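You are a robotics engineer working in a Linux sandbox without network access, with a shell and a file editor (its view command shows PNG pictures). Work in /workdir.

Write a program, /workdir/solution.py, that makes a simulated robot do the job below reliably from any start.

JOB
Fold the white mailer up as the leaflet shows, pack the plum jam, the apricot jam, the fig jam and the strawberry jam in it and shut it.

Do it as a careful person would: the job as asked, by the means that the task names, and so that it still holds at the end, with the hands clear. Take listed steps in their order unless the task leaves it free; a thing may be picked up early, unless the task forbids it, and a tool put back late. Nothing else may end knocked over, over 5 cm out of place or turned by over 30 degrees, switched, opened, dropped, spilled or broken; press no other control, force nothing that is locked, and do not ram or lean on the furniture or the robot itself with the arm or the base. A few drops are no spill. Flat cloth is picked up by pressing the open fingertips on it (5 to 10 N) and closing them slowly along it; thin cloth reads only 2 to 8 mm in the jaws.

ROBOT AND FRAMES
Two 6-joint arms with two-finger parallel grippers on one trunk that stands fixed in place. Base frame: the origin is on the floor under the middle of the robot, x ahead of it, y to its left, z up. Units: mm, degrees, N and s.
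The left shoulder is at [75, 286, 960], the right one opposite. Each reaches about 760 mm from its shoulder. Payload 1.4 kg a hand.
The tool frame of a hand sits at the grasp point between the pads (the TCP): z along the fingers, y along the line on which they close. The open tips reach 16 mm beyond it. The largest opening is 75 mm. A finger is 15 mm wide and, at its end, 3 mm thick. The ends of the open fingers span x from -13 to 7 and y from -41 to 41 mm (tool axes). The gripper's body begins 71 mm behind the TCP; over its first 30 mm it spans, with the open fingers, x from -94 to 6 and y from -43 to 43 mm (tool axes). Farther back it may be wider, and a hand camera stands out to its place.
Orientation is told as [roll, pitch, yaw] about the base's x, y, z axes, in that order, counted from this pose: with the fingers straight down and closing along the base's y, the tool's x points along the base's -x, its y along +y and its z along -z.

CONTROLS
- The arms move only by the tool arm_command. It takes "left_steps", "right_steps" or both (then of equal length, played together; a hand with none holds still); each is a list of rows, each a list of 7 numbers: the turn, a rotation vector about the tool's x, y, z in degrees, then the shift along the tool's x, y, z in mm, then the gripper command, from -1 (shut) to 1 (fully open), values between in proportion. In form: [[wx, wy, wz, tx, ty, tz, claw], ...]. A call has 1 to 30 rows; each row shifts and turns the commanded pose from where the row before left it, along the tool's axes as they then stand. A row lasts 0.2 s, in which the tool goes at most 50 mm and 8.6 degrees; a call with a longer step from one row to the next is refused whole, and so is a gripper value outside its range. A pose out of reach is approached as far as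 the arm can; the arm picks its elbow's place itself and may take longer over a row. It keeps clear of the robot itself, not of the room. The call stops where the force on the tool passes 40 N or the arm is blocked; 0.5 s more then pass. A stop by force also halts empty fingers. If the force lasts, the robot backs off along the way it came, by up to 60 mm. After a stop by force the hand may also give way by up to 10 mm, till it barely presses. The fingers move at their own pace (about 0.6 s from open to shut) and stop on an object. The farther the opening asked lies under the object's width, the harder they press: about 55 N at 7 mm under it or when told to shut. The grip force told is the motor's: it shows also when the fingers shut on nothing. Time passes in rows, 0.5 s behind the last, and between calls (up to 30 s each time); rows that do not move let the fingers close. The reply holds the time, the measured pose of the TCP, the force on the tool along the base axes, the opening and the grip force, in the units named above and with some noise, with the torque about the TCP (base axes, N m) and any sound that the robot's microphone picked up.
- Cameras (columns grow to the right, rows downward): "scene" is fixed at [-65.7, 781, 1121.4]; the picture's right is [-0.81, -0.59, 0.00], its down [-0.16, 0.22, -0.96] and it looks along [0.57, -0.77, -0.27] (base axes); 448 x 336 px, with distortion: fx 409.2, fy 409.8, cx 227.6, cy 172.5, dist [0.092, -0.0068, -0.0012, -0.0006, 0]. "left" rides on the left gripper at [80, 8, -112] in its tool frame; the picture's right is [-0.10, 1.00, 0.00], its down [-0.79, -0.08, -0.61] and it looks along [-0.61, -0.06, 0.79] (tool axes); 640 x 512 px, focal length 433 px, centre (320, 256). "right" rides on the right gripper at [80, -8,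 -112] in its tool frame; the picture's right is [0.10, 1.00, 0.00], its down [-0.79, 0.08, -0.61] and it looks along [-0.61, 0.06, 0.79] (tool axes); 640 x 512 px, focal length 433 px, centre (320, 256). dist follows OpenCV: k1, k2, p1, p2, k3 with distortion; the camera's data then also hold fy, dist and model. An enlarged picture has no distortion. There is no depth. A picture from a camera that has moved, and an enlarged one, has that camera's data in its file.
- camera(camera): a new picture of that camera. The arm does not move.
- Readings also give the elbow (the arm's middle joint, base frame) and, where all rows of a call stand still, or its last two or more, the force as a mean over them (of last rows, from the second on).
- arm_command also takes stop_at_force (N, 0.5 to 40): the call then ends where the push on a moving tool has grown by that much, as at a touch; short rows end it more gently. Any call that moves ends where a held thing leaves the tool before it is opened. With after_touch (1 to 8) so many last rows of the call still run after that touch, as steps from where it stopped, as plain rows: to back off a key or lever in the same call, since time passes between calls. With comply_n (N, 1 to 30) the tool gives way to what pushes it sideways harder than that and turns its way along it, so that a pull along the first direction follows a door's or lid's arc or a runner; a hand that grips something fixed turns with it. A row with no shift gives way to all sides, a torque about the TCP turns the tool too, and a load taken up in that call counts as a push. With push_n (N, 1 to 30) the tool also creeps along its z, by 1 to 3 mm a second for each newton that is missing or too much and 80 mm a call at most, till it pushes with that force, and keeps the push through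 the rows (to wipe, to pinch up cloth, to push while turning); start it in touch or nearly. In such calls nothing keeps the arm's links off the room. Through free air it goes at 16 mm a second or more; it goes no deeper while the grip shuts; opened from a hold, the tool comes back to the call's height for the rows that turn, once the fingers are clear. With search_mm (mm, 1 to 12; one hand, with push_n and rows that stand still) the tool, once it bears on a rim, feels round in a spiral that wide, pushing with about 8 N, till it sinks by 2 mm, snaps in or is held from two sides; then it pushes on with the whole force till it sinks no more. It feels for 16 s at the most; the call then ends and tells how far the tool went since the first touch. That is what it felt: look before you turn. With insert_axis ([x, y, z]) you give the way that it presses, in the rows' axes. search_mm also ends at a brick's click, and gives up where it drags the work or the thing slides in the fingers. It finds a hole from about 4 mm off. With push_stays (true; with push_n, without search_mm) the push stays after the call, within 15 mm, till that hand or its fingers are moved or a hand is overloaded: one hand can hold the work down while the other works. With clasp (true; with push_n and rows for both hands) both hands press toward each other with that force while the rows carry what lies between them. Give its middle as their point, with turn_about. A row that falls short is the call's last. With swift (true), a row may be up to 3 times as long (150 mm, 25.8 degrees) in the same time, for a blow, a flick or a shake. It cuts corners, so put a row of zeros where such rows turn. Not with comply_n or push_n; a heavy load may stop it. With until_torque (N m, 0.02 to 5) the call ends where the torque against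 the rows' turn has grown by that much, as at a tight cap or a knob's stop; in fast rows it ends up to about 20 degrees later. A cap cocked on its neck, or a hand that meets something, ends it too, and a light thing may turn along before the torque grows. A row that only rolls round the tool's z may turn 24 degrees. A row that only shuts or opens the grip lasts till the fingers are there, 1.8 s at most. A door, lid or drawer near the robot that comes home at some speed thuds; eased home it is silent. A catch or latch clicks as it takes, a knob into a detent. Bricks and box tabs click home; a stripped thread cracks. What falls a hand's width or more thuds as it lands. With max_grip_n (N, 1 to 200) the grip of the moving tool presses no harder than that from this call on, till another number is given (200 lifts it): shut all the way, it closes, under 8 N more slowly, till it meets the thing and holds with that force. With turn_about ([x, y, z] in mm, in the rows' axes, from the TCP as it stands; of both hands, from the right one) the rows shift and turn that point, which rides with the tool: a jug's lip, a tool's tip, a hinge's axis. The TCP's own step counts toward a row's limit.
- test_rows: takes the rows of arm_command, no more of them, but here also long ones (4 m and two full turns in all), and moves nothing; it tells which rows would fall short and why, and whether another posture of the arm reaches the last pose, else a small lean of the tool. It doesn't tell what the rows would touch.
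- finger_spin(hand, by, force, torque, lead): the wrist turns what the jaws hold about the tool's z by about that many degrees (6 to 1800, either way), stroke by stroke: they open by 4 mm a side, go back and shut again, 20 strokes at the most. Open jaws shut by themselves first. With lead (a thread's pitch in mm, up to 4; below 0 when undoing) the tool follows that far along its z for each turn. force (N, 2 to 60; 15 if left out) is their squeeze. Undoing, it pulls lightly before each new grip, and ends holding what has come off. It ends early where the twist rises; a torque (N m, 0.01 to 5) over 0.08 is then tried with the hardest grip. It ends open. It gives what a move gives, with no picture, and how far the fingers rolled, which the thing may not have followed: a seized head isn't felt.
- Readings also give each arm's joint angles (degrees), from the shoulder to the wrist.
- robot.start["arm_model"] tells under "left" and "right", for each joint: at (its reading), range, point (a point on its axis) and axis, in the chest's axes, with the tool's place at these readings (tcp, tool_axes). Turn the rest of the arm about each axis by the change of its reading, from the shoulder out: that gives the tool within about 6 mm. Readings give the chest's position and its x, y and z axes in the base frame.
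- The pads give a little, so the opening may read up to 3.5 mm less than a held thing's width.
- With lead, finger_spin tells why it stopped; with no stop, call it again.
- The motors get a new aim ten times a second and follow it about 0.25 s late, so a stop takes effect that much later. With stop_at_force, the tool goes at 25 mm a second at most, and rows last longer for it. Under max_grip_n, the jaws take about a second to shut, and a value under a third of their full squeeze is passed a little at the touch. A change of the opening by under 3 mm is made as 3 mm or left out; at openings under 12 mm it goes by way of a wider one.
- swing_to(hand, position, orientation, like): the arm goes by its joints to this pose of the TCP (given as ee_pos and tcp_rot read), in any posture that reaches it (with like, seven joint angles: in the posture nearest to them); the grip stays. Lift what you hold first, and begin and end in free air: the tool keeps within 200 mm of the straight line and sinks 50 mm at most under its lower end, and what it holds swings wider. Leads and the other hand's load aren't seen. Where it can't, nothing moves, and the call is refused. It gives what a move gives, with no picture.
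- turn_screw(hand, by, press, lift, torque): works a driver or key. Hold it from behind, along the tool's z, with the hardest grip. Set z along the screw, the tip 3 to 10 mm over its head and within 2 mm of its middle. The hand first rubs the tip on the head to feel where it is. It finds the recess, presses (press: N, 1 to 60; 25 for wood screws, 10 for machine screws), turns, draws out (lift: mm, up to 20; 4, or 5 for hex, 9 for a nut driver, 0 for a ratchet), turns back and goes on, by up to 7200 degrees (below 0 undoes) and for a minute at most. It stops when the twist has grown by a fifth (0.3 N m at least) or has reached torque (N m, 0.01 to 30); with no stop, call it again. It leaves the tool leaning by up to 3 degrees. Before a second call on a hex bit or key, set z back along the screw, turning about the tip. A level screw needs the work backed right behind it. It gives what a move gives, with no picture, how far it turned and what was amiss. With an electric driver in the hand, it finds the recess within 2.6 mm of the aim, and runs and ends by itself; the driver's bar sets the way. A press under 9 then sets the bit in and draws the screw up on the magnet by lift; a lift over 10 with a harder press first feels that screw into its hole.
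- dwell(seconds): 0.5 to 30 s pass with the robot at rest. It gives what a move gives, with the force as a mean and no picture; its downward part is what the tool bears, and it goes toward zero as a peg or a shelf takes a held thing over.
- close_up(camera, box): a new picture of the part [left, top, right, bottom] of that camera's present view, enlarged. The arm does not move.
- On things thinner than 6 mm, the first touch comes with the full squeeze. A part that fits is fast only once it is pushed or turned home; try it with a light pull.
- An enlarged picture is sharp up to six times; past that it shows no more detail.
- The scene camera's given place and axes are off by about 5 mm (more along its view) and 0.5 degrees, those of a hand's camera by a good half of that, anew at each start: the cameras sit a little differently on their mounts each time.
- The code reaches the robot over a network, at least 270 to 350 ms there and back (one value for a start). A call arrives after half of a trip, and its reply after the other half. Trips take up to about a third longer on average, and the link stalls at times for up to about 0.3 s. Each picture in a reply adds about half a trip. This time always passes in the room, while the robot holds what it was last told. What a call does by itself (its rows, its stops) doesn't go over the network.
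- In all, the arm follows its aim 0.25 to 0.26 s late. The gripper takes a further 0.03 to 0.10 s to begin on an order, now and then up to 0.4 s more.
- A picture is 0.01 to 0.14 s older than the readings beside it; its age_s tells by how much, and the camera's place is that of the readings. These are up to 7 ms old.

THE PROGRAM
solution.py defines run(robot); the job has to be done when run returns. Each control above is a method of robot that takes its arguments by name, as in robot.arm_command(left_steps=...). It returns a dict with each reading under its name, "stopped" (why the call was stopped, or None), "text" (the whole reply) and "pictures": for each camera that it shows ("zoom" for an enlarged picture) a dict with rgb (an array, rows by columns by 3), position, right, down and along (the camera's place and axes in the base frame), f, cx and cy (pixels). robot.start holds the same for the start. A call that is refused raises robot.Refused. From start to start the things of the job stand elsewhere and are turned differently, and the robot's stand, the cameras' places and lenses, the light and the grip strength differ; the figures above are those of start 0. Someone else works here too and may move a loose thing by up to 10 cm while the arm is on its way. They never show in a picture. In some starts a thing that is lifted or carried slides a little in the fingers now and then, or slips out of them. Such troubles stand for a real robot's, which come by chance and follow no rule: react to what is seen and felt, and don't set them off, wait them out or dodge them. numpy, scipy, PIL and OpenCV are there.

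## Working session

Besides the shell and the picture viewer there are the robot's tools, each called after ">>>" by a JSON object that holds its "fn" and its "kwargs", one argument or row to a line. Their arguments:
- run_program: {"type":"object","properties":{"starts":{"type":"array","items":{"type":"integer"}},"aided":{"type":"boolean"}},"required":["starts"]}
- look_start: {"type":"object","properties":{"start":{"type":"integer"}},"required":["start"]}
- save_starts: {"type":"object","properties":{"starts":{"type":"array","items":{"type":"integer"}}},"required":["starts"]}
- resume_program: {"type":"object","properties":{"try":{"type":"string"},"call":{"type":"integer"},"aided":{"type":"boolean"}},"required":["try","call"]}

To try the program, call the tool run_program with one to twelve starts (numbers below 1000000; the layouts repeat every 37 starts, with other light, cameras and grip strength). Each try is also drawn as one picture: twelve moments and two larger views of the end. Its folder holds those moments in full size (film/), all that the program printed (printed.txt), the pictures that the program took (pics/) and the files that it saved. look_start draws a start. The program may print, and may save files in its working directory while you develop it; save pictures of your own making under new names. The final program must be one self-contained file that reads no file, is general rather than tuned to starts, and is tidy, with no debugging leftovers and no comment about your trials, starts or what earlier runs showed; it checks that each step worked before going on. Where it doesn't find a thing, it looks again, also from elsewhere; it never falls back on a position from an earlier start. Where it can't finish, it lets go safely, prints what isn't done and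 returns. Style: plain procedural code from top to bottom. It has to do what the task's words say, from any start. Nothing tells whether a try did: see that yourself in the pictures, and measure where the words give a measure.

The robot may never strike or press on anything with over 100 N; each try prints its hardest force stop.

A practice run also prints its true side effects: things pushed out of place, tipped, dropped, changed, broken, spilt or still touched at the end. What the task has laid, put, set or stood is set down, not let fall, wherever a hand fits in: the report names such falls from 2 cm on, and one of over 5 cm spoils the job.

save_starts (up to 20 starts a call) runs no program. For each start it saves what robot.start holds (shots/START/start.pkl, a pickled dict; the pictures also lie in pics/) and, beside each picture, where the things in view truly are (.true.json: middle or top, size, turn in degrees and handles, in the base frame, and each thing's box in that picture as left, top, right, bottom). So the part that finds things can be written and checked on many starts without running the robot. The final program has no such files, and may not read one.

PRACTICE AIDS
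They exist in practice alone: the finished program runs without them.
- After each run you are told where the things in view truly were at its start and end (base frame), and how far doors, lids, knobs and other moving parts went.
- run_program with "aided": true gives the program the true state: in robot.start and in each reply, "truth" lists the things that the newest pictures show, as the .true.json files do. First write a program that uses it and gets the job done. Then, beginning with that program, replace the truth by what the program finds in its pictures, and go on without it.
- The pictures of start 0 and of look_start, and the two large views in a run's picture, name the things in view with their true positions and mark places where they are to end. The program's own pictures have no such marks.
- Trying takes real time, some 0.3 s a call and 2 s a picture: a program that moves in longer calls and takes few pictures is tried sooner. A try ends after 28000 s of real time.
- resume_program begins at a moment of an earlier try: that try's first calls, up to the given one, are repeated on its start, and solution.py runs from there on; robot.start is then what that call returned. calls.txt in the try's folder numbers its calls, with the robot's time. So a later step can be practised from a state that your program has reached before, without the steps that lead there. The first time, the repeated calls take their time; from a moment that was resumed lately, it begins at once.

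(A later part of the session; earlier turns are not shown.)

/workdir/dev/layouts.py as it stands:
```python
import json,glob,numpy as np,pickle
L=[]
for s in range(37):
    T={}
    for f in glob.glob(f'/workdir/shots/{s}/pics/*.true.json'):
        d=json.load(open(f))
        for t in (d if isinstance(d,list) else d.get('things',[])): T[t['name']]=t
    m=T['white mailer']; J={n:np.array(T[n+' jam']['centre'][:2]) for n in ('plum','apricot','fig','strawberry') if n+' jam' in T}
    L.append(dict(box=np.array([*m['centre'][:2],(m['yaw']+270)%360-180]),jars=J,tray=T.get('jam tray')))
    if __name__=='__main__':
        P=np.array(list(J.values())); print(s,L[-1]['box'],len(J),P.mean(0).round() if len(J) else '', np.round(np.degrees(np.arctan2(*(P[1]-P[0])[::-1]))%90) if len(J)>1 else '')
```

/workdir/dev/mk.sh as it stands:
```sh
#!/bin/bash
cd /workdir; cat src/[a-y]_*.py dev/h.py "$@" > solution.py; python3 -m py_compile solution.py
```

```bash
cd /workdir && cat src/g_fold.py
```

```text
# ---------------------------------------------------------------- creasing flaps that lie flat
# A crease keeps about 0.6 of what it is bent beyond 14 degrees, so a flap has to go far past upright to stay upright.

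def plan_jaws(hand, name, keys):
    """Plans a stroke in which one fingertip pins the card inside a crease while the jaws tilt about it."""
    crease, out, _ = FLAPS[name]
    way = heading(out)

    def point(option, inside, tilt, grip, z=0, press=0, shut=False, share=1):
        flip, slant = option
        aside = {'tuck': -30 * flip, 'front': -30}.get(name, 0)
        pivot = np.array([crease[0], crease[1] + aside, CARD + z + 4 * abs(sin(slant))]) - inside * way
        axes = rot(tilt * heading(out - 90)) @ rot(slant * way) @ tool_axes(out + 90 * flip)
        result = at(pivot, axes, grip, flip, [0, 0, -press], shut)
        result.off[1] *= share
        return result

    options = [(abs(slant) / 6, (flip, slant)) for flip in (1, -1) for slant in range(-35, 36, 5)]
    return easiest(hand, point, options, lambda P: [P(*key) for key in keys])


def plan_lift(hand, name):
    depth, tilt = FLAPS[name][2], 46 if name[0] == 'inner' else 54
    plan = plan_jaws(hand, name, [(65 - depth, -6, 75, 0, 16), (7, -6, 75, 70), (7, tilt, depth), (7, tilt, 75, 8)])
    plan.tilt = tilt
    return plan


def lift_flap(plan, name, attempt):
    """Hooks the free edge of a flat flap with one fingertip and swings it up, so that it keeps standing off the table."""
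    hand, J, depth = plan.hand, plan.point, FLAPS[name][2]
    bias, press = ((-2.6, 16), (-4, 16), (-3.2, 20), (-5, 18), (-1.5, 16))[attempt % 5]
    wide, inside, near = 65 - depth, 7, depth + 5

    def hooked(angle, force):
        return J(inside, bias + angle, np.hypot(span - (depth - 1) * (1 - cos(angle)), (depth - 1) * sin(angle)), 0, force, True)

    approach(hand, lambda: J(wide, -6, 75, 70))
    doubt(FOLD[name], 25)
    move(hand, [J(wide, -6, 75, 20), J(wide, -6, 75, 5), J(wide, -6, 75, 3.5, 4, share=-1)] + [J(inside, -6, near, 3, 4, share=-1)] * 2
         + [J(inside, bias, near, -1, press, share=0.4)] * 2, 12, 0, 9)
    span, tilt = gap(hand), bias + 14
    move(hand, [hooked(angle, press) for angle in (0, 0, 0.7, 1.5, 2.2, 3, 4, 6, 9, 14)], 10)
    if gap(hand) > depth - 5 and squeeze(hand) > 3:
        inside, span, tilt = inside + gap(hand) - span, gap(hand), plan.tilt
        move(hand, [hooked(angle, 20) for angle in np.linspace(16, tilt - bias, 8)], 10, 2, 12)
    span = gap(hand)
    move(hand, [J(inside, tilt, span, 3), J(inside, tilt, min(span + 14, 75), 4), J(inside, tilt, 75, 8), J(inside - 4, tilt / 2, 75, 30),
                J(inside - 4, 0, 75, 70)], 10, 2, 200)
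    check(hand, {name: 0.45 * tilt * (span > depth - 12)})


def plan_fold(hand, name, angle):
    depth = FLAPS[name][2]
    inside = 69 - depth * cos(angle)
    return plan_jaws(hand, name, [(inside, -1, 75, 0, 18), (inside, -1, 75, depth * sin(angle) + 45), (inside, 54, 50), (inside, 54, 8)])


def fold_flap(plan, name):
    """Gets a fingertip behind a flap that stands off the table and shuts the jaws over it."""
    hand, J, depth, start = plan.hand, plan.point, FLAPS[name][2], fold(name)
    inside, height = 69 - depth * cos(start), depth * sin(start)
    approach(hand, lambda: J(inside, -1, 75, height + 45))
    doubt(FOLD[name], 35)
    arc = []
    for angle in np.arange(start + 2, 170, 4):
        edge = np.array([inside + depth * cos(angle), depth * sin(angle)])
        reach = np.sqrt(max(edge @ edge - height ** 2, 100))
        tilt = np.degrees(np.arctan2(edge[1], edge[0]) - np.arctan2(height, reach))
        if tilt > 54:
            break
        arc.append(J(inside, tilt, min(reach - 4, 75), 0, 20))
    move(hand, [J(inside, -1, 75, 15), J(inside, -1, 75, -2), J(inside, 1, 75, 0, 18)] + [J(inside, 1, 66, 0, 18)] * 2 + arc, 12, 0, 10)
    move(hand, [J(inside, 54, grip, 0, 17) for grip in np.linspace(reach - 6, 7, 12)], 10, 3, 200)
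    move(hand, [J(inside, 54, 30, 0, 10), J(inside, 39, 60, 0, 4), J(inside, 20, 75, 4), J(inside, 0, 75, 85)], 10, 2)
    check(hand, {name: 77})


def plan_press(hand, name):
    depth = FLAPS[name][2]
    inside = min(depth + 6, 68 - depth * cos(fold(name)))
    plan = plan_jaws(hand, name, [(inside, 0, 75, 0, 16), (inside, 0, 75, depth + 30), (inside, 25, inside), (inside, 42, 32)])
    plan.inside = inside
    return plan


def press_flap(plan, name):
    """Presses a standing flap down nearly flat on its panel, after which it stays upright."""
    hand, J, depth, inside = plan.hand, plan.point, FLAPS[name][2], plan.inside
    approach(hand, lambda: J(inside, 0, 75, depth + 30))
    doubt(FOLD[name], 25)
    move(hand, [J(inside, 0, 75, 15), J(inside, 0, 75, -2), J(inside, 3, 75, 0, 16)], 12)
    arc = [J(inside, 12, inside + 8, 0, 18), J(inside, 25, inside + 2, 0, 20)]
    for angle in np.linspace(125, 168, 9):
        radius = np.interp(angle, [125, 170], [0.6 * inside, depth - 11])
        du, dz = inside + radius * cos(angle) + 2 * sin(angle), radius * sin(angle) - 2 * cos(angle) - 1.4
        arc.append(J(inside, np.degrees(np.arctan2(dz, du)), np.hypot(du, dz) - 1, 0, 24, share=angle <= 140))
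    move(hand, arc, 10, 4)
    move(hand, [J(inside, 30, 35, 0, 14), J(inside, 25, inside, 0, 6), J(inside, 8, 75, 2), J(inside - 5, 0, 75, depth + 35)], 14, 2)
    check(hand, {name: 92})


def raise_flap(name, least, usual, hand='left'):
    """Works on a flap till it stays at this angle or more."""
    def stroke(attempt):
        if fold(name) < 13:
            lift_flap(placed_for(usual, lambda: plan_lift(hand, name)), name, attempt)
        elif fold(name) < 60 or name not in WINGS:
            fold_flap(placed_for(usual, lambda: plan_fold(hand, name, fold(name))), name)
        else:
            press_flap(placed_for(usual, lambda: plan_press(hand, name)), name)

    until(lambda: fold(name) >= least, stroke, 'a flap of the blank could not be raised', 10)


def crease_flaps():
    """Creases what cannot be backed up later: the lid's wings and tuck, and the inner walls. The first gives a handle."""
    def ease(choice):
        hand, name = choice
        return min(plan_lift(hand, name).score, plan_fold(hand, name, 25).score) + 4 * (hand == 'left') + 3 * (name in WINGS)

    hand, name = max(product(SIDE, [*WINGS, 'front', 'tuck']), key=ease)
    raise_flap(name, 60, S.x[BOX], hand)
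    for name in WINGS:
        raise_flap(name, 84, (380, 195, 12))
    for name in (('inner', 1), ('inner', -1)):
        raise_flap(name, 13, (385, 200, 8))
    raise_flap('tuck', 68, (360, 185, 62))


# ---------------------------------------------------------------- the front and the back wall

def plan_hold(hand, options, grip, press, worker):
    """Plans how a hand presses the floor down with its fingertips, clear of the working hand."""
    def point(option, z=0, force=0):
        return at([*option[0], CARD + z], tool_axes(*option[1:]), grip, 0, [0, 0, -force])

    plan = easiest(hand, point, options, lambda P: [P(0, press), P(100)], worker)
    plan.press = press
    return plan


def hold_down(plan):
    hand, P = plan.hand, plan.point
    approach(hand, lambda: P(100))
    move(hand, [P(12), P(-2), P(0, plan.press)], 15)
    S.holding[hand] = S.aim[hand]


def with_holder(plan, holder):
    plan.holder, plan.score = holder, min(plan.score, holder.score + 3)
    return plan


def let_go(hand):
    """Lifts the holding hand straight up."""
    point = S.holding.pop(hand)
    move(hand, [shifted(point, 4 * UP), shifted(point, 100 * UP)], 15)


def plan_front_wall():
    def point(option, angle, force=0, up=0):
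        place = [-57.5 - 48 * cos(angle) - 2 * sin(angle), -25, 1.4 + 48 * sin(angle) - 1.4 * cos(angle) + up]
        return at(place, tool_axes(*option), 0, 0, [force * sin(angle), 0, force * cos(angle)])

    options = [(abs(lean - 25) / 4 + toward / 10, (yaw, toward, lean)) for yaw in (90, 0, -90) for toward in (0, 15, 30, 45) for lean in (15, 25, 35)]
    plan = easiest('right', point, options, lambda P: [P(50, up=60), P(50), P(110), P(165)])
    azimuth = outward('left', world([60, 50, 0])) - S.x[BOX[2]]
    options = [(lean / 8 + abs(yaw) / 30 + abs(toward) / 30 + cost, (spot, azimuth + yaw, azimuth + toward, lean))
               for cost, spot in ((0, (42, 55)), (1, (85, 50))) for yaw in range(-90, 91, 30) for toward in range(-60, 61, 30) for lean in (10, 20, 30, 40)]
    return with_holder(plan, plan_hold('left', options, 0, 20, plan.bulk))


def raise_front_wall(_):
    """Presses the front wall far inward, so that it stays upright; that bends its ears back."""
    plan = placed_for((390, 160, 22), plan_front_wall)
    P = plan.point
    hold_down(plan.holder)
    approach('right', lambda: P(50, up=60))
    doubt(FOLD['front'], 25)
    for s in (1, -1):
        expect(FOLD['front ear', s], -40, 15)
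    move('right', [P(50), P(75, 1), P(100, 3), P(120, 4), P(135, 5)], 12)
    for angle, force in ((145, 6), (153, 8), (160, 10), (163, 13), (163, 16)):
        move('right', [P(angle, force)], 6, 4)
    move('right', [P(163, 16)] * 6 + [P(150, 3), P(120), P(90), P(60), P(60, up=60)], 12, 2)
    let_go('left')
    check('right', {'front': 95})


# How the back wall is swung over by the left wing: its angle, the lid's slope, and the push along u and z.
BACK_SWING = [(0, 0, 0, 0), (10, 10, 0, 1), (20, 20, 0, 1), (30, 26, -1, 1), (45, 33, -3, 1), (60, 35, -5, 0), (75, 35, -7, -2),
              (90, 33, -8, -4), (105, 32, -9, -6), (120, 32, -8, -8), (135, 32, -6, -10), (148, 34, -4, -12), (160, 36, -2, -15),
              (166, 38, -1, -18)]


def wing_point(option, s, angles, out=28, grip=2, shut=False, force=(0, 0, 0)):
    """A way point with the jaws astride a wing, the fingertips so far out from its crease."""
    flip, slant = option
    return on(('wing', s), angles, [182, s * (76.7 + out), 0], rot(slant * UP) @ tool_axes(flip, -90 * s, 90), grip, force, shut)


def plan_back_wall():
    def point(option, back, slope, wing=45, **more):
        return wing_point(option, 1, {'back': back, 'lid': slope - back, ('wing', 1): wing}, **more)

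    start = (fold('back'), fold('back') + fold('lid'), fold(('wing', 1)))
    plan = easiest('left', point, [(abs(slant - 10) / 2, (0, slant)) for slant in (10, 5, 15, 20)], lambda P: [P(*start, out=100, grip=40), P(*start)],
                   further=lambda P: [P(back, slope) for back, slope, *_ in BACK_SWING[1::3]] + [P(86, 11, 72, out=95, grip=44)])
    options = [((lean - 30) / 4, ((-23, 8), 0, 0, lean)) for lean in (30, 34, 38, 42)]
    return with_holder(plan, plan_hold('right', options, 70, 22, plan.bulk))


def raise_back_wall(_):
    """Holds the lid by its left wing and drives the back wall far inward with it, so that the wall stays upright."""
    plan = placed_for((390, 160, 22), plan_back_wall)
    G, wing = plan.point, ('wing', 1)
    hold_down(plan.holder)
    holder = S.holding['right']
    start = (fold('back'), fold('back') + fold('lid'), fold(wing))
    approach('left', lambda: G(*start, out=100, grip=40))
    move('left', [G(*start, grip=40)], 15)
    move('left', [G(*start, shut=True)], 10, 3, 200)
    if gap('left') < 1.2:
        raise Upset('the jaws missed the wing')
    doubt([FOLD['back'], FOLD['lid'], FOLD[wing]], 35)
    for s in (1, -1):
        expect(FOLD['back ear', s], -38, 15)
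    stages = [stage for stage in BACK_SWING if stage[0] >= start[0]]
    for part in (stages[:-8], stages[-8:-4], stages[-4:-1], stages[-1:] * 8):
        if part:
            braced = aim((holder.p, holder.R), holder.grip, holder.force - part[-1][2] * heading(S.x[BOX[2]]))
            drive({'left': [G(back, slope, shut=True, force=(du, 0, dz)) for back, slope, du, dz in part], 'right': [braced]}, 12)
    back_up = [G(back, slope, shut=True) for back, slope in ((150, 36), (135, 36), (120, 32), (100, 22))] + [G(86, 11, 68, shut=True)]
    drive({'left': back_up, 'right': [holder]}, 12)
    move('left', [G(86, 11, 72, grip=44)] * 2 + [G(86, 11, 76, out=95, grip=44)], 12, 2)
    let_go('right')
    for name, angle in (('back', 84), ('lid', -74), (wing, 69)):
        expect(FOLD[name], angle, 8)
    survey('left', ['back', 'lid'])


# ---------------------------------------------------------------- the sides

def plan_ear(hand, wall):
    """Plans how one fingertip sweeps an ear in round the wall's end and the jaws pinch it to the wall."""
    s, k, name = SIDE[hand], 1 if wall == 'back' else -1, (wall + ' ear', SIDE[hand])

    def point(option, du, dv, grip, low=0, force=(0, 0), up=0):
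        flip, yaw, roll, lean = option
        z = 33 - 21 * low
        axes = rot([0, 12 * k * low, 0]) @ tool_axes(90 * s * flip + yaw, -90 * s + yaw, lean - (16 if flip > 0 else 2) * low) @ rot(roll * UP)
        place = [k * (57.5 + z * cos(fold(wall)) / sin(fold(wall)) + du), s * (84.8 + dv), z + up]
        return at(place, axes, grip, k * s * flip, [k * force[0], s * force[1], 0])

    behind = max(52 * sin(-fold(name)), 0) + 14
    options = [(abs(yaw) / 4 + abs(roll) / 4 + abs(lean - 44) / 3, (flip, yaw, roll, lean))
               for flip in (1, -1) for yaw in range(-15, 16, 5) for roll in (-10, -5, 0, 5, 10) for lean in (36, 40, 44, 48)]
    plan = easiest(hand, point, options, lambda P: [P(behind, 60, 15, 1, up=50), P(behind, 26, 15, 1), P(-20, 28, 40, 1), P(-33, 2, 54),
                                                    P(-26, -22, 44), P(-9, -22, 10), P(-30, 60, 54, up=60)])
    plan.name = name
    return plan


def fold_ear(plan):
    hand, P = plan.hand, plan.point

    def swept(angle, grip, force=0.0, low=0.0, radius=33):
        return P(3 * cos(angle) - radius * sin(angle), radius * cos(angle) + 2 * sin(angle), grip, low, (-force * cos(angle), -force * sin(angle)))

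    approach(hand, lambda: P(-30, 60, 54, up=70))
    behind = max(52 * sin(-fold(plan.name)), 0) + 14
    doubt(FOLD[plan.name], 40)
    move(hand, [P(behind, 60, 15, 1, up=70), P(behind, 55, 15, 1, up=20), P(behind, 26, 15, 1)], 15)
    move(hand, [P(8, 32, 20, 1, (-3, 0))] + [swept(angle, grip, 3, 1, 35) for angle, grip in ((15, 28), (30, 36), (45, 44))], 10)
    move(hand, [swept(angle, grip, 3 + angle / 40, low) for angle, grip, low in ((60, 50, 0.6), (75, 54, 0.25), (90, 54, 0))], 10)
    move(hand, [swept(angle, grip, 3 + angle / 30) for angle, grip in ((105, 51), (120, 45), (133, 38))], 8)
    move(hand, [P(-20, -22, 25, 0, (0, -5)), P(-14, -22, 17, 0, (0, -3)), P(-9, -22, 11, 0, (0, -2))], 6, 3)
    move(hand, [P(-22, -22, 36), swept(120, 50), swept(90, 54), swept(65, 54, radius=36), P(-30, 60, 54, up=20), P(-30, 60, 54, up=70)], 10, 2)
    check(hand, {plan.name: 92})


def wall_point(s, slant, v, z, grip, lean=0, force=(0, 0), u=36, finger=-1):
    """A way point at a side wall with the jaws across it, told for the fingertip nearer the middle; the hand comes from the front."""
    return at([u, s * v, z], rot([-s * lean, 0, 0]) @ tool_axes(0, 0, slant), grip, finger * s, [0, s * force[0], force[1]])


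def palm_point(s, z, grip, u=36, press=0):
    """The jaws astride the rolled side wall, so slanted that the palm between them bears on its top."""
    point = wall_point(s, 50, 89 - grip, z, grip, 0, (0, -press), u)
    point.off = np.array([6, 0, -66.0])
    return point


def plan_roll(hand):
    s = SIDE[hand]
    keys = [(230, 5, 0, 15), (195, 25, 0, 30), (150, 80, 0, 45), (92, 100, 0, 45), (56, 80, 50, 40), (52, 52, 42, 18), (170, 110, 60, 30)]
    return easiest(hand, partial(wall_point, s), [(abs(slant - 25) / 5, slant) for slant in range(10, 41, 5)],
                   lambda P: [P(*key) for key in keys], further=lambda P: [palm_point(s, 18, 10, press=25), palm_point(s, 90, 36, 0)])


def roll_over(plan):
    """Swings the outer wall up and rolls the inner wall over the ears, till the jaws are astride both."""
    hand, P, outer = plan.hand, plan.point, ('outer', SIDE[plan.hand])
    approach(hand, lambda: P(170, 110, 60, 30))
    start = fold(outer)
    doubt([FOLD[name, SIDE[hand]] for name in ('outer', 'top', 'inner')], 35)
    if start < 20:
        move(hand, [P(230, 50, 0, 15), P(230, 12, 0, 15), P(230, 5, 0, 15)], 15, 2)
        move(hand, [P(212, 5, 0, 20), P(206, 6, 0, 22)], 8)
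        arc = [P(88.2 + radius * cos(angle), radius * sin(angle), 0, lean, (-sin(angle), cos(angle))) for angle, radius, lean in (
            (8, 114, 26), (14, 110, 32), (22, 104, 38), (30, 100, 45), (45, 100, 45), (60, 100, 45), (75, 100, 45), (88, 100, 45))]
        move(hand, arc[:3], 8)
        move(hand, arc[3:] + [P(70, 90, 40, 45, (-2, -1))], 10, 0)
    else:
        move(hand, [P(175, 60, 75, 48, finger=1), P(160, 30, 75, 48, finger=1)], 15)
        move(hand, [P(90.2 + 45 * cos(angle), 45 * sin(angle) - 2, 75, 48, finger=1) for angle in np.linspace(max(start - 12, 25), 88, 6)], 10)
    move(hand, [P(*key) for key in ((56, 80, 50, 40, (-2, -2)), (50, 68, 48, 30, (-2, -3)), (52, 52, 42, 18, (-2, -3)),
                                    (60, 38, 33, 10, (-2, -2)), (70, 30, 21, 5, (-2, -1)))], 8)
    move(hand, [P(75, 24, 16), P(77, 24, 14)], 4, 2)


def latch(hand):
    """Pinches the rolled wall and presses on its top till the tabs click into the floor."""
    W, S.clicked = partial(palm_point, SIDE[hand]), False
    for u in (37, 43, 31, 37):
        move(hand, [W(26, 14, u)], 6, 2)
        set_jaws(hand, 9.5, rows=6)
        if squeeze(hand) > 12:
            set_jaws(hand, 14)
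            set_jaws(hand, 10.5, rows=6)
        try:
            for press, wiggle in ((4, 0), (10, 0), (16, -3), (21, 3), (25, -3), (28, 3), (30, -3), (30, 3)):
                move(hand, [W(19, S.aim[hand].grip, u + wiggle, press)], 5, 2)
                if S.clicked or felt(hand) > 32:
                    break
        except Upset:
            pass
        set_jaws(hand, 14)
        if S.clicked:
            break
    move(hand, [W(22, 14, u), W(24, 20, 30), W(26, 30, 30), W(45, 36, 20), W(90, 36, 0)], 10)


def plan_wall_grip(hand, worker):
    """Plans how a hand holds the mailer by the finished side wall, tilted a little to keep the other side down."""
    def point(slant, back, grip, shut=False):
        result = wall_point(SIDE[hand], slant, 85, 26 + back * cos(slant), grip, -1.5, (0, -4 * shut), 25 - back * sin(slant), 0)
        result.shut = shut
        return result

    return easiest(hand, point, [(abs(slant - 42) / 5, slant) for slant in range(22, 51, 4)], lambda P: [P(90, 36)], worker, lambda P: [P(0, 10)])


def grip_wall(plan):
    hand, P = plan.hand, plan.point
    approach(hand, lambda: P(90, 36))
    move(hand, [P(0, 36)], 12)
    move(hand, [P(0, 9, True)], 12, 5, 25)
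    if not 5 < gap(hand) < 14:
        raise Upset('the jaws missed the side wall')
    S.holding[hand] = S.aim[hand]


def plan_side(hand):
    plans = [plan_roll(hand)]
    for wall in ('back', 'front'):
        if plans[-1].score <= -15:
            return plans[-1]
        plans.append(plan_ear(hand, wall))
    plan = SimpleNamespace(score=min(plan.score for plan in plans), bulk=np.vstack([plan.bulk for plan in plans]))
    if hand == 'left':
        return with_holder(plan, plan_wall_grip('right', plan.bulk))
    options = [(abs(lean - 25) / 8 + abs(yaw) / 10, ((0, v), flip + yaw, yaw - 90, lean))
               for v in (62, 50) for flip in (90, -90) for yaw in (0, -15, 15, -30, 30) for lean in (5, 15, 25, 35, 42)]
    return with_holder(plan, plan_hold('left', options, 50, 22, plan.bulk))


def close_side(hand, _):
    """Folds the two ears of the hand's own side in and locks the side wall over them, while the other hand holds the mailer."""
    s, other = SIDE[hand], OTHER[hand]
    holder = placed_for((390, 150, 10) if s > 0 else (390, 195, 0), lambda: plan_side(hand), 30).holder
    (grip_wall if s > 0 else hold_down)(holder)
    for _ in range(5):
        walls = [wall for wall in ('front', 'back') if fold((wall + ' ear', s)) < 84]
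        if not walls or fold(('outer', s)) > 20:
            break
        fold_ear(plan_ear(hand, walls[0]))
    else:
        raise Upset('an ear does not stay in')
    roll_over(plan_roll(hand))
    latch(hand)
    for name, sprung in (('top', 37), ('inner', 75)):
        expect(FOLD[name, s], 90 if S.clicked else sprung, 2)
    for name in ('front', 'back', ('front ear', s), ('back ear', s)) if S.clicked else ():
        expect(FOLD[name], 90, 0.5)
    expect(FOLD['outer', s], 90 if S.clicked else 45, 25)
    park(hand)
    if s > 0:
        S.holding.pop(other)
        move(other, [holder.point(0, 36)] * 3 + [holder.point(90, 36)], 12, 1, 200)
    else:
        let_go(other)
    check(other, {('outer', s): fold(('outer', s))})
    if fold(('outer', s)) > 82:
        for name in ('front', 'back', *((part, s) for part in ('front ear', 'back ear', 'outer', 'top', 'inner'))):
            expect(FOLD[name], 90, 0)
            S.locked.add(name)


def fold_up():
    crease_flaps()
    raise_flap('front', 64, (360, 185, 62))
    until(lambda: fold('front') > 81, raise_front_wall, 'the front wall does not stay up')
    until(lambda: fold('back') > 74, raise_back_wall, 'the back wall does not stay up')
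    for hand in ('right', 'left'):
        until(lambda: ('outer', SIDE[hand]) in S.locked, partial(close_side, hand), f'the {hand} side wall is not locked')
```

```bash
cd /workdir && cat src/h_pack.py dev/h.py dev/dry.py
```

```text
# ---------------------------------------------------------------- packing

SEATS = [(29, 32), (29, -32), (-22, 32), (-22, -32)]


def jar_point(place, R, grip, shut=False, press=0):
    """A way point with the pads round a jar whose lid is at this place."""
    return aim((np.asarray(place) - 15 * UP - R @ [-3, 0, 8], R), grip, [0, 0, -press], shut=shut)


def seat_point(slant, seat, z, grip=44, shut=True, press=0):
    """The jar over its seat in the mailer; on its way down it keeps off the back wall."""
    u = seat[0] - 12 * (seat[0] > 0 and z > 15)
    return jar_point(world([u, seat[1], CARD + 46 + z]), box_frame(S.x)[1] @ tool_axes(0, 0, slant), grip, shut, press)


def plan_packing():
    seats = easiest('right', seat_point, [(abs(slant - 22) / 4, slant) for slant in range(14, 35, 4)],
                    lambda P: [P(seat, z) for seat in SEATS for z in (0, 80)])
    return SimpleNamespace(score=min(seats.score, plan_lid().score + 5))


def plan_jar(jar, seat):
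    def point(option, z, grip, shut=False, press=0):
        azimuth = outward('right', jar) + option[1]
        return jar_point([*jar, JAR_TOP + z], tool_axes(azimuth, azimuth, option[0]), grip, shut, press)

    options = [(abs(slant - 22) / 4 + abs(yaw) / 15, (slant, yaw)) for slant in range(14, 47, 4) for yaw in (0, -20, 20, -40, 40)]
    return easiest('right', point, options, lambda P: [P(0, 62), P(80, 62)], further=lambda P: [seat_point(P.args[0][0], seat, z) for z in (0, 80)])


def holds_jar():
    return 38 < gap('right') < 50


def set_down(point):
    """Lowers the jar by point(height) till something bears it, and opens the jaws."""
    move('right', [point(14)], 12, 2)
    free = S.reading['right_contact_force'][2]
    for z in (10, 7, 4, 1, -1.5, -4, -6.5):
        move('right', [point(z)], 4, 2)
        if S.reading['right_contact_force'][2] > free + 7:
            break
    S.carrying = False
    move('right', [point(z + 1, 54, False)], 15, 2, 200)
    move('right', [point(14, 54, False), point(75, 54, False)], 15, 2)


def pack_jar(_):
    """Takes the farthest jar and stands it on the next free seat, the back row first."""
    if len(S.jars) + S.packed < 4:
        find_jars(4 - S.packed)
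    S.jars.sort(key=lambda jar: np.linalg.norm(jar - [60, -300]))
    jar, seat = S.jars.pop().copy(), SEATS[S.packed]
    plan = plan_jar(jar, seat)
    P, over_seat = plan.point, partial(seat_point, plan.option[0], seat)
    park('left')
    go('right', P(60, 75), rest=2)
    lids = lids_in(look('right'), jar, 25, 0.75)
    if not lids:
        raise Upset('the jar is no longer there')
    jar[:] = lids[0]
    move('right', [P(45, 62), P(0, 62)], 15, 1, 200)
    move('right', [P(0, 44, True)], 15, 3, 35)
    if not holds_jar():
        raise Upset('the jaws missed the jar')
    S.carrying = True
    try:
        move('right', [P(80, 44, True)], 15, 0)
        approach('right', lambda: over_seat(80))
        if not holds_jar():
            raise Upset('the jar has slipped out')
        move('right', [over_seat(70), over_seat(16)], 12, 0)
        set_down(over_seat)
    except Upset:
        if S.carrying and holds_jar():
            move('right', [shifted(S.aim['right'], UP * max(P(80, 44).p[2] - S.aim['right'].p[2], 0))], 15)
            go('right', P(80, 44, True))
            set_down(lambda z, grip=44, shut=True: P(z, grip, shut))
        raise
    finally:
        S.carrying = False
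    if not lids_in(look('right'), world([*seat, 0]), 18):
        raise Upset('the jar does not stand on its seat')
    S.packed += 1


def pack():
    until(lambda: S.ready, lambda _: setattr(S, 'ready', placed_for((400, 100, 52), plan_packing, 105)), 'the mailer cannot be brought within reach')
    until(lambda: S.packed == 4, pack_jar, 'not all the jars are in the mailer', 10)


# ---------------------------------------------------------------- shutting

def square_wing(s, _):
    """Bends a wing that has come to lean outward back to upright, so that it will go inside the side wall."""
    name = ('wing', s)
    start = fold(name)
    peak = start + 16 + (91 - start) / 0.6

    def point(option, angle, **more):
        return wing_point(option, s, {name: angle}, **more)

    options = [(abs(slant) / 6, (flip, slant)) for flip in (0, 180) for slant in range(-36, 37, 6)]
    plan = max((easiest(hand, point, options, lambda P: [P(start, out=90, grip=40), P(start), P(peak), P(90, out=90, grip=40)]) for hand in SIDE),
               key=lambda plan: plan.score)
    hand, P = plan.hand, plan.point
    approach(hand, lambda: P(start, out=90, grip=40))
    move(hand, [P(start, grip=40)], 15)
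    move(hand, [P(start, shut=True)], 10, 3, 200)
    doubt(FOLD[name], 25)
    move(hand, [P(angle, shut=True) for angle in [*np.linspace(start, peak, 6), peak, peak, (peak + 90) / 2, 90]], 10)
    move(hand, [P(90, grip=40)] * 2 + [P(90, out=90, grip=40)], 12, 2)
    check(hand, {name: 90})


def lid_point(option, angle, radius, tilt, force=0, out=0, ahead=0, tuck=None):
    """A way point with one fingertip on the lid, which stands at this angle to the level; 180 is shut.

    With tuck, the other fingertip is on the tuck flap and holds it at that angle.
    """
    flip, slant, v = option

    def along(direction):
        return np.array([cos(direction), 0, sin(direction)])

    hinge, grip = np.array([57.5, v, 64.5]), 75
    tip = hinge + radius * along(angle) + (1.4 + out) * along(angle - 90) + ahead * along(270 - tilt)
    if tuck is not None:
        span = hinge + 110.5 * along(angle) + 29 * along(tuck) + 1.4 * along(tuck - 90) - tip
        tilt, grip = np.degrees(np.arctan2(span[2], -span[0])), np.linalg.norm(span)
    return at(tip, rot([0, tilt, 0]) @ rot([slant, 0, 0]) @ tool_axes(90 * flip), grip, -flip, force * along(angle + 90))


def plan_lid():
    start = 90 + fold('lid')
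    options = [(abs(slant) / 5 + abs(v) / 20, (flip, slant, v)) for flip in (1, -1) for slant in range(-40, 41, 8) for v in (-20, 0, 20)]
    return easiest('left', lid_point, options, lambda P: [P(start, 122, 40, ahead=-60), P(start, 122, 40, ahead=24), P(180, 95, -8, out=70)],
                   further=lambda P: [P(50, 112, 40, ahead=24), P(90, 80, 25), P(125, 72, 5), P(152, 72, 0, tuck=266), P(180, 95, -8)])


def shut_lid(_):
    """Hooks the lid, swings it over, guides the tuck flap in behind the front wall and presses the lid home."""
    P, start = plan_lid().point, 90 + fold('lid')
    if start < 50:
        approach('left', lambda: P(start, 122, 40, ahead=-60))
        move('left', [P(start, 124, 40, ahead=24), P(start, 112, 40, ahead=24)], 15)
        move('left', [P(angle, 112, 40, 1.5, ahead=24) for angle in np.linspace(start, 50, 5)], 12)
    else:
        approach('left', lambda: P(start, 80, np.interp(start, [60, 90, 132], [38, 25, -4]), out=12, ahead=-80))
    doubt(FOLD['lid'], 50)
    stages = ((60, 88, 38), (75, 86, 32), (90, 82, 25), (105, 78, 16), (120, 74, 6), (132, 72, -4))
    move('left', [P(*stage, 2) for stage in stages[:-1] if stage[0] > start - 15] + [P(*stages[-1], 2)], 11)
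    move('left', [P(136, 72, 0, 2, tuck=255), P(142, 72, 0, 2, tuck=262)], 6, 3)
    move('left', [P(150, 72, 0, 2, tuck=266), P(158, 72, 0, 2, tuck=267)], 6, 2)
    move('left', [P(160, 74, -15, 3), P(168, 85, -10, 4), P(175, 92, -8, 6)], 8, 2)
    move('left', [P(181, 95, -8, 12)], 8, 3)
    move('left', [P(180, 95, -8, out=10), P(180, 95, -8, out=70)], 10, 4)
    expect(FOLD['lid'], 85, 35)
    survey('left', ['lid'])


def shut():
    for name in [*WINGS, 'tuck']:
        doubt(FOLD[name], 8)
    until(lambda: max(map(spread, WINGS)) < 5, lambda _: survey('left', WINGS), 'the lid cannot be made out')
    for s in (1, -1):
        until(lambda: fold(('wing', s)) > 84, partial(square_wing, s), 'a wing of the lid leans outward')
    until(lambda: fold('lid') > 86, shut_lid, 'the lid does not stay shut')


# ---------------------------------------------------------------- the job

def begin(robot):
    S.robot, S.reading = robot, robot.start
    begin_estimate()
    S.joints, S.way = {hand: read_joints(hand) for hand in SIDE}, {hand: np.zeros(6) for hand in SIDE}
    S.aim = {hand: aim(true_pose(hand), 75) for hand in SIDE}
    S.command, S.reckoned, S.holding, S.locked = {}, {}, {}, set()
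    S.edge, S.far, S.tray, S.jars = 140, 2000, None, []
    S.packed, S.carrying, S.clicked, S.ready = 0, False, False, False
    for hand in SIDE:
        forget_aim(hand)


def look_round():
    """Finds the blank, the table's edge and the jars, and learns the errors of the arms on the way."""
    park('right')
    find_blank()
    S.edge = find_table_edge(calibrate('left'))
    S.far = max(card_points(S.x)[:, 0].max() + 25, S.edge + 445)
    calibrate('right')
    find_jars(4)
    S.tray = tray_under(S.jars)


def run(robot):
    begin(robot)
    steps = [(look_round, 'finding the things'), (fold_up, 'folding the mailer up'), (pack, 'packing the jars'), (shut, 'shutting the lid')]
    try:
        while steps:
            steps[0][0]()
            steps.pop(0)
    except (Upset, Unfinished, robot.Refused) as trouble:
        print(f'Stopped because {trouble}. Not done: ' + ', '.join(what for _, what in steps) + '.')
    clear_hands()


# ---- dev harness
import pickle, time, traceback
np.set_printoptions(precision=1,suppress=True,linewidth=220)
LOG=open('log.txt','w')
D=SimpleNamespace(n=0,T={},fresh=set(),verbose=True)
def say(*a): print(*a,file=LOG,flush=True)
SHORT={'front wall':'front','back wall':'back','lid':'lid','tuck flap':'tuck'}
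for _n,_s in (('left',1),('right',-1)):
    for _a,_b in (('outer wall','outer'),('wall top','top'),('inner wall','inner'),('front ear','front ear'),('back ear','back ear'),('lid wing','wing')): SHORT[f'{_n} {_a}']=(_b,_s)
LONG={v:'white mailer '+k for k,v in SHORT.items()}
def nm(k): return k if isinstance(k,str) else ''.join(w[0] for w in k[0].split())+'.LR'[k[1]]
def tfolds(): return {SHORT[n[13:]]:t['now'] for n,t in D.T.items() if 'now' in t and n[13:] in SHORT}
def tbox():
    m=D.T.get('white mailer')
    return None if m is None else np.array([*m['centre'][:2],m['yaw']+90])
def tstate():
    m=D.T.get('white mailer')
    if m is None: return ''
    return ' '.join(f'{nm(k)}={v:.0f}' for k,v in tfolds().items() if abs(v)>1.5 and LONG[k] in D.fresh and k not in getattr(S,'locked',()))+f" B{tbox()}"+(f" tilt{m['tilt']} z{m['centre'][2]}" if m['tilt'] else '')
def local(p):
    o,A=box_frame(S.x); return (p-o)@A
class Spy:
    def __init__(s,r): s.r=r; s.Refused=getattr(r,'Refused',Exception); s.start=r.start; s.eat(r.start)
    def eat(s,r):
        if 'truth' in r: D.fresh={t['name'] for t in r['truth']}
        for t in r.get('truth',[]): D.T[t['name']]=t
    def __getattr__(s,k):
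        def f(**a):
            try: r=getattr(s.r,k)(**a)
            except s.Refused as e: say('   !! refused',k,str(e)[:200]); raise
            D.n+=1; s.eat(r)
            for l in r['text'].split('\n'):
                if k=='arm_command' and l.strip() and not l.startswith(('left_','right_','chest','clock')) and 'joints allow' not in l and 'stops so far' not in l and ('held thing' not in l or S.carrying): say('   !!',D.n,l[:150],*([r['left_contact_force'],r['right_contact_force']] if 'limit' in l else []))
            return r
        return f
def st(tag='',*hands):
    o=[]
    for h in hands:
        p,R=true_pose(h); A=box_frame(S.x)[1]
        o+=[h[0],local(p+TIP*R[:,2]).round(),'F',(np.array(S.reading[h+'_contact_force'])@A).round(),'g',gap(h),round(squeeze(h))]
    say('  .',D.n,tag,*o,tstate())
def snap(size=110,at=(0,0,50)):
    print('snap',file=open('snaps.txt','a')); p=D.scene
    d=world(at)-p['position']; u=p['cx']+p['f']*(d@p['right'])/(d@p['along']); v=p['cy']+p['f']*(d@p['down'])/(d@p['along'])
    h=size*p['f']/(d@p['along'])
    S.robot.close_up(camera='scene',box=[int(max(0,u-h*4/3)),int(max(0,v-h)),int(min(448,u+h*4/3)),int(min(336,v+h))])
def checkpoint(name):
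    pickle.dump(({k:v for k,v in vars(S).items() if k not in('robot','ready')},vars(D)),open(f'cp_{name}.pkl','wb'))
def resume(robot,tr,name):
    a,b=pickle.load(open(f'/workdir/runs/{tr}/cp_{name}.pkl','rb'))
    S.ready=False; vars(S).update(a); vars(D).update(b); S.robot=Spy(robot)
def _wrap(name,before=None,after=None):
    f=globals()[name]
    def g(*a,**k):
        if before: before(*a,**k)
        r=f(*a,**k)
        if after: after(r,*a,**k)
        return r
    globals()[name]=g
def _desc(a):
    if isinstance(a,SimpleNamespace): return f"{a.hand[0]} {a.score:.0f} {np.round(a.option,0).tolist() if not any(isinstance(o,tuple) for o in np.atleast_1d(np.array(a.option,object))) else [o if isinstance(o,tuple) else round(o) for o in a.option]}"
    return nm(a) if isinstance(a,tuple) and isinstance(a[0],str) else str(a)
def _title(n):
    def f(*a,**k):
        if not S.holding and not S.carrying: checkpoint(D.n)
        say(f"== {D.n} t{S.reading.get('clock',0):.0f}",n,*map(_desc,a),S.x[BOX].round())
    return f
for _n in 'drag lift_flap fold_flap press_flap hold_down grip_wall raise_front_wall raise_back_wall fold_ear roll_over latch close_side pack_jar square_wing shut_lid recover find_jars fold_up pack shut'.split(): _wrap(_n,_title(_n))
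def _looked(v,hand):
    if v is not None: pickle.dump((dict(vars(v),tones=None,clear=None),S.x,S.P,tbox(),tfolds(),D.T),open(f'v{D.n:03d}.pkl','wb'))
_wrap('look',None,_looked)
_wrap('fit_view',None,lambda r,*a,**k: D.shares.append(round(float(r),2)))
def _bf0(v,*a): D.shares=[]; D.l0=local(true_pose(v.hand)[0]); D.unsure=[n for n in CREASES if spread(n)>3]
def _bf1(r,v,*a):
    T=tfolds(); say('  fit',D.n,v.hand[0],D.shares,'' if r else 'FAILED','moved',(local(true_pose(v.hand)[0])-D.l0).round(),*(['off',(S.x[BOX]-tbox()).round()] if tbox() is not None else []),
        *[f"{nm(n)}={fold(n):.0f}~{spread(n):.0f}/{T.get(n,np.nan):.0f}{'' if LONG[n] in D.fresh else '?'}"+('WRONG' if LONG[n] in D.fresh and spread(n)<5 and abs(T[n]-fold(n))>6 else '') for n in CREASES if n in D.unsure or (LONG[n] in D.fresh and abs(T.get(n,0)-fold(n))>6 and n not in S.locked)])
_wrap('best_fit',_bf0,_bf1)
_wrap('drive',None,lambda r,ways,*a,**k: st('',*[h for h in ways if S.aim[h].p[2]<TABLE+130 or S.carrying]) if any(S.aim[h].p[2]<TABLE+130 for h in ways) or S.carrying else None)
_wrap('set_jaws',None,lambda r,h,*a,**k: st('jaws',h))
_wrap('lids_in',None,lambda r,*a,**k: say('  lids',D.n,*[l.round() for l in r],'true',*[np.array(t['centre']) for n,t in D.T.items() if n.endswith(' jam') and 'goal' not in n and n in D.fresh]))
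_wrap('find_table_edge',None,lambda r,*a: say('  edge',r))
def _ups(s,*a): Exception.__init__(s,*a); say('   !! UPSET',D.n,*a,'in',[f.name for f in traceback.extract_stack()[-8:-1] if f.name not in('g','<lambda>')])
Upset.__init__=_ups
Unfinished.__init__=lambda s,*a:(Exception.__init__(s,*a),say('   !! UNFINISHED',D.n,*a))[0]
_run=run
def run(robot):
    D.scene={k:v for k,v in robot.start['pictures']['scene'].items() if k!='rgb'}
    try: _run(Spy(robot))
    except Exception: say('   !! ERROR',traceback.format_exc()); raise
    say('== end',D.n,S.reading.get('clock'),tstate())
"""dry run on the layouts against a fake robot that goes where it is told"""
import sys,os,time,numpy as np
sys.path.insert(0,'/workdir/dev')
from layouts import L
from scipy.spatial.transform import Rotation as Ro
src=open('/workdir/solution.py').read(); os.chdir('/tmp'); exec(src)
LOG=open('/dev/null','w') if not os.environ.get('V') else sys.stdout
st=checkpoint=lambda *a,**k: None
class Fake:
    Refused=KeyError
    def __init__(s):
        s.start=dict(text='',pictures=dict(scene={}),left_ee_pos=[266,68,984],right_ee_pos=[238,-486,983])
        for h in SIDE: s.start.update({h+'_tcp_rot':[0,0,0],h+'_finger_gap':75,h+'_contact_force':[0,0,0],h+'_ft_torque':[0,0,0],h+'_finger_force':8})
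        s.t=0
    def arm_command(s,**k):
        s.t+=1.1+.2*max([len(v) for v in k.values() if isinstance(v,list)]+[0])
        r=dict(s.start,stopped=None,text='click',clock=s.t)
        for h in SIDE:
            a=S.aim[h]; r[h+'_ee_pos']=a.p; r[h+'_tcp_rot']=Ro.from_matrix(a.R@tool_axes(0)).as_euler('xyz',degrees=True); r[h+'_finger_gap']=a.grip
        return r
    swing_to=arm_command
look=lambda h: None
def see(v):
    for n,k in FOLD.items(): expect(k,fold(n),0)
    return True
lids_in=lambda v,m,*a: [np.array(m[:2],float)]
def look_round():
    l=L[K]; S.x[BOX]=l['box']; c=card_points(S.x)[:,0]; S.edge=EDGE.get(K,c.min()+float(os.environ.get('E',30))); S.far=max(c.max()+25,S.edge+445); S.jars=list(l['jars'].values()); S.tray=tray_under(S.jars)
EDGE={0: 236, 1: 186, 2: 286, 3: 286, 4: 336, 5: 286, 6: 286, 7: 236, 8: 336, 9: 286, 10: 236, 11: 286, 12: 186, 13: 336, 14: 186, 15: 236, 16: 336, 17: 336, 18: 186, 19: 236, 20: 336, 21: 336, 22: 336, 23: 286, 24: 236, 25: 236, 26: 236, 27: 336, 28: 336, 29: 286, 30: 336, 31: 336, 32: 336, 33: 286, 34: 286, 35: 286, 36: 286}
OUT=[]
def note(n):
    def f(*a,**k):
        p=[x for x in a if isinstance(x,SimpleNamespace)]
        if n=='drag': OUT.append('>'+','.join(f'{v:.0f}' for v in a[0]))
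        elif n=='recover': OUT.append('RECOVER')
        elif p and p[0].score<5: OUT.append(f"{n[:6]}{p[0].hand[0]}{nm(a[1]) if len(a)>1 else ''}:{p[0].score:.0f}")
    return f
for n in 'drag lift_flap fold_flap press_flap hold_down grip_wall fold_ear roll_over recover'.split(): _wrap(n,note(n))
_wrap('plan_jar',None,lambda r,*a: r.score<5 and OUT.append(f'jar:{r.score:.0f}'))
_wrap('shut_lid',lambda *a: OUT.append(f'lid:{plan_lid().score:.0f}'),lambda *a: expect(FOLD['lid'],90,0))
def _dr(ways,step=30,*a,**k):
    W={h:between(S.aim[h],p,step) for h,p in ways.items()}
    for h,P in W.items():
        o=OTHER[h]
        for i,p in enumerate(P[::2]):
            b=bulks(h,[p]); ob=bulks(o,[W[o][min(2*i,len(W[o])-1)] if o in W else S.aim[o]])
            d=(cdist(b[:,:3],ob[:,:3])-b[:,3:]-ob[:,3]).min(); t=(to_things(b[:,:3])-b[:,3]).min()
            if d<34 or t<-3:
                OUT.append(f"[{[f.name for f in traceback.extract_stack() if f.name not in('g','<lambda>','_dr','move','stroke')][-1]} {h[0]} {'hands' if d<34 else 'thing'}]") if True else 0; break
_wrap('drive',_dr)
for K in map(int,sys.argv[1:] if __name__=='__main__' else []):
    OUT.clear(); t=time.time(); f=Fake(); run(f)
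    print(K,f'e{S.edge:.0f} f{S.far:.0f} t{f.t:.0f} cpu{time.time()-t:.0f}',*[o for i,o in enumerate(OUT) if i==0 or o!=OUT[i-1] or o[0]=='>'],flush=True)
```

```bash
cd /workdir && python3 - <<'E'
import re
p='src/g_fold.py'; s=open(p).read()
s=s.replace("""    keys = [(230, 5, 0, 15), (195, 25, 0, 30), (150, 80, 0, 45), (92, 100, 0, 45), (56, 80, 50, 40), (52, 52, 42, 18), (170, 110, 60, 30)]
""","""    keys = [(230, 5, 0, 15), (195, 25, 0, 30), (150, 80, 0, 45), (92, 100, 0, 45), (56, 80, 50, 40), (52, 52, 42, 18), (77, 24, 14),
            (170, 110, 60, 30)]
""")
s=s.replace("(inside, 25, inside), (inside, 42, 32)])","(inside, 25, inside), (inside, 34, 36)])")
s=s.replace("lambda P: [P(behind, 60, 15, 1, up=50), P(behind, 26, 15, 1),","lambda P: [P(behind, 55, 15, 1, up=20), P(behind, 26, 15, 1),")
open(p,'w').write(s)
E
dev/mk.sh && (timeout 500 python3 dev/dry.py 5 7 27 17 > /tmp/d1.txt & timeout 500 python3 dev/dry.py 0 2 19 21 > /tmp/d2.txt; wait; cat /tmp/d1.txt /tmp/d2.txt); cat dev/layouts.py; ls runs | tail -3
```

```text
5 e286 f766 t957 cpu13 >365,235,5 >385,240,8 >360,185,62 >390,200,22 >345,255,-7 >390,150,10 >400,100,52 lid:11
7 e236 f687 t925 cpu26 >350,235,4 >360,205,55 >330,200,7 >345,255,-7 >390,150,10 >370,140,52 lid:11
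Stopped because the right side wall is not locked. Not done: folding the mailer up, packing the jars, shutting the lid.
27 e336 f781 t420 cpu10 >381,205,69 >405,240,30 RECOVER
17 e336 f781 t930 cpu8 >381,255,-3 >381,185,62 >390,180,22 >390,215,0 >441,100,52 lid:8
0 e236 f681 t952 cpu7 >380,195,12 >350,195,12 >360,185,62 >390,160,22 >390,195,0 >400,100,52 lid:11
2 e286 f768 t934 cpu7 >350,195,12 >360,185,62 >390,160,22 >390,195,0 >400,100,52 lid:11
19 e236 f681 t935 cpu7 >380,195,12 >360,185,62 >390,160,22 >375,195,0 >400,100,52 lid:11
21 e336 f781 t959 cpu8 >381,195,12 >381,195,12 >385,200,8 >381,185,62 >390,160,22 >390,215,0 >441,100,52 lid:8
import json,glob,numpy as np,pickle
L=[]
for s in range(37):
    T={}
    for f in glob.glob(f'/workdir/shots/{s}/pics/*.true.json'):
        d=json.load(open(f))
        for t in (d if isinstance(d,list) else d.get('things',[])): T[t['name']]=t
    m=T['white mailer']; J={n:np.array(T[n+' jam']['centre'][:2]) for n in ('plum','apricot','fig','strawberry') if n+' jam' in T}
    L.append(dict(box=np.array([*m['centre'][:2],(m['yaw']+270)%360-180]),jars=J,tray=T.get('jam tray')))
    if __name__=='__main__':
        P=np.array(list(J.values())); print(s,L[-1]['box'],len(J),P.mean(0).round() if len(J) else '', np.round(np.degrees(np.arctan2(*(P[1]-P[0])[::-1]))%90) if len(J)>1 else '')
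075_start35
076_start35
077_start35
```

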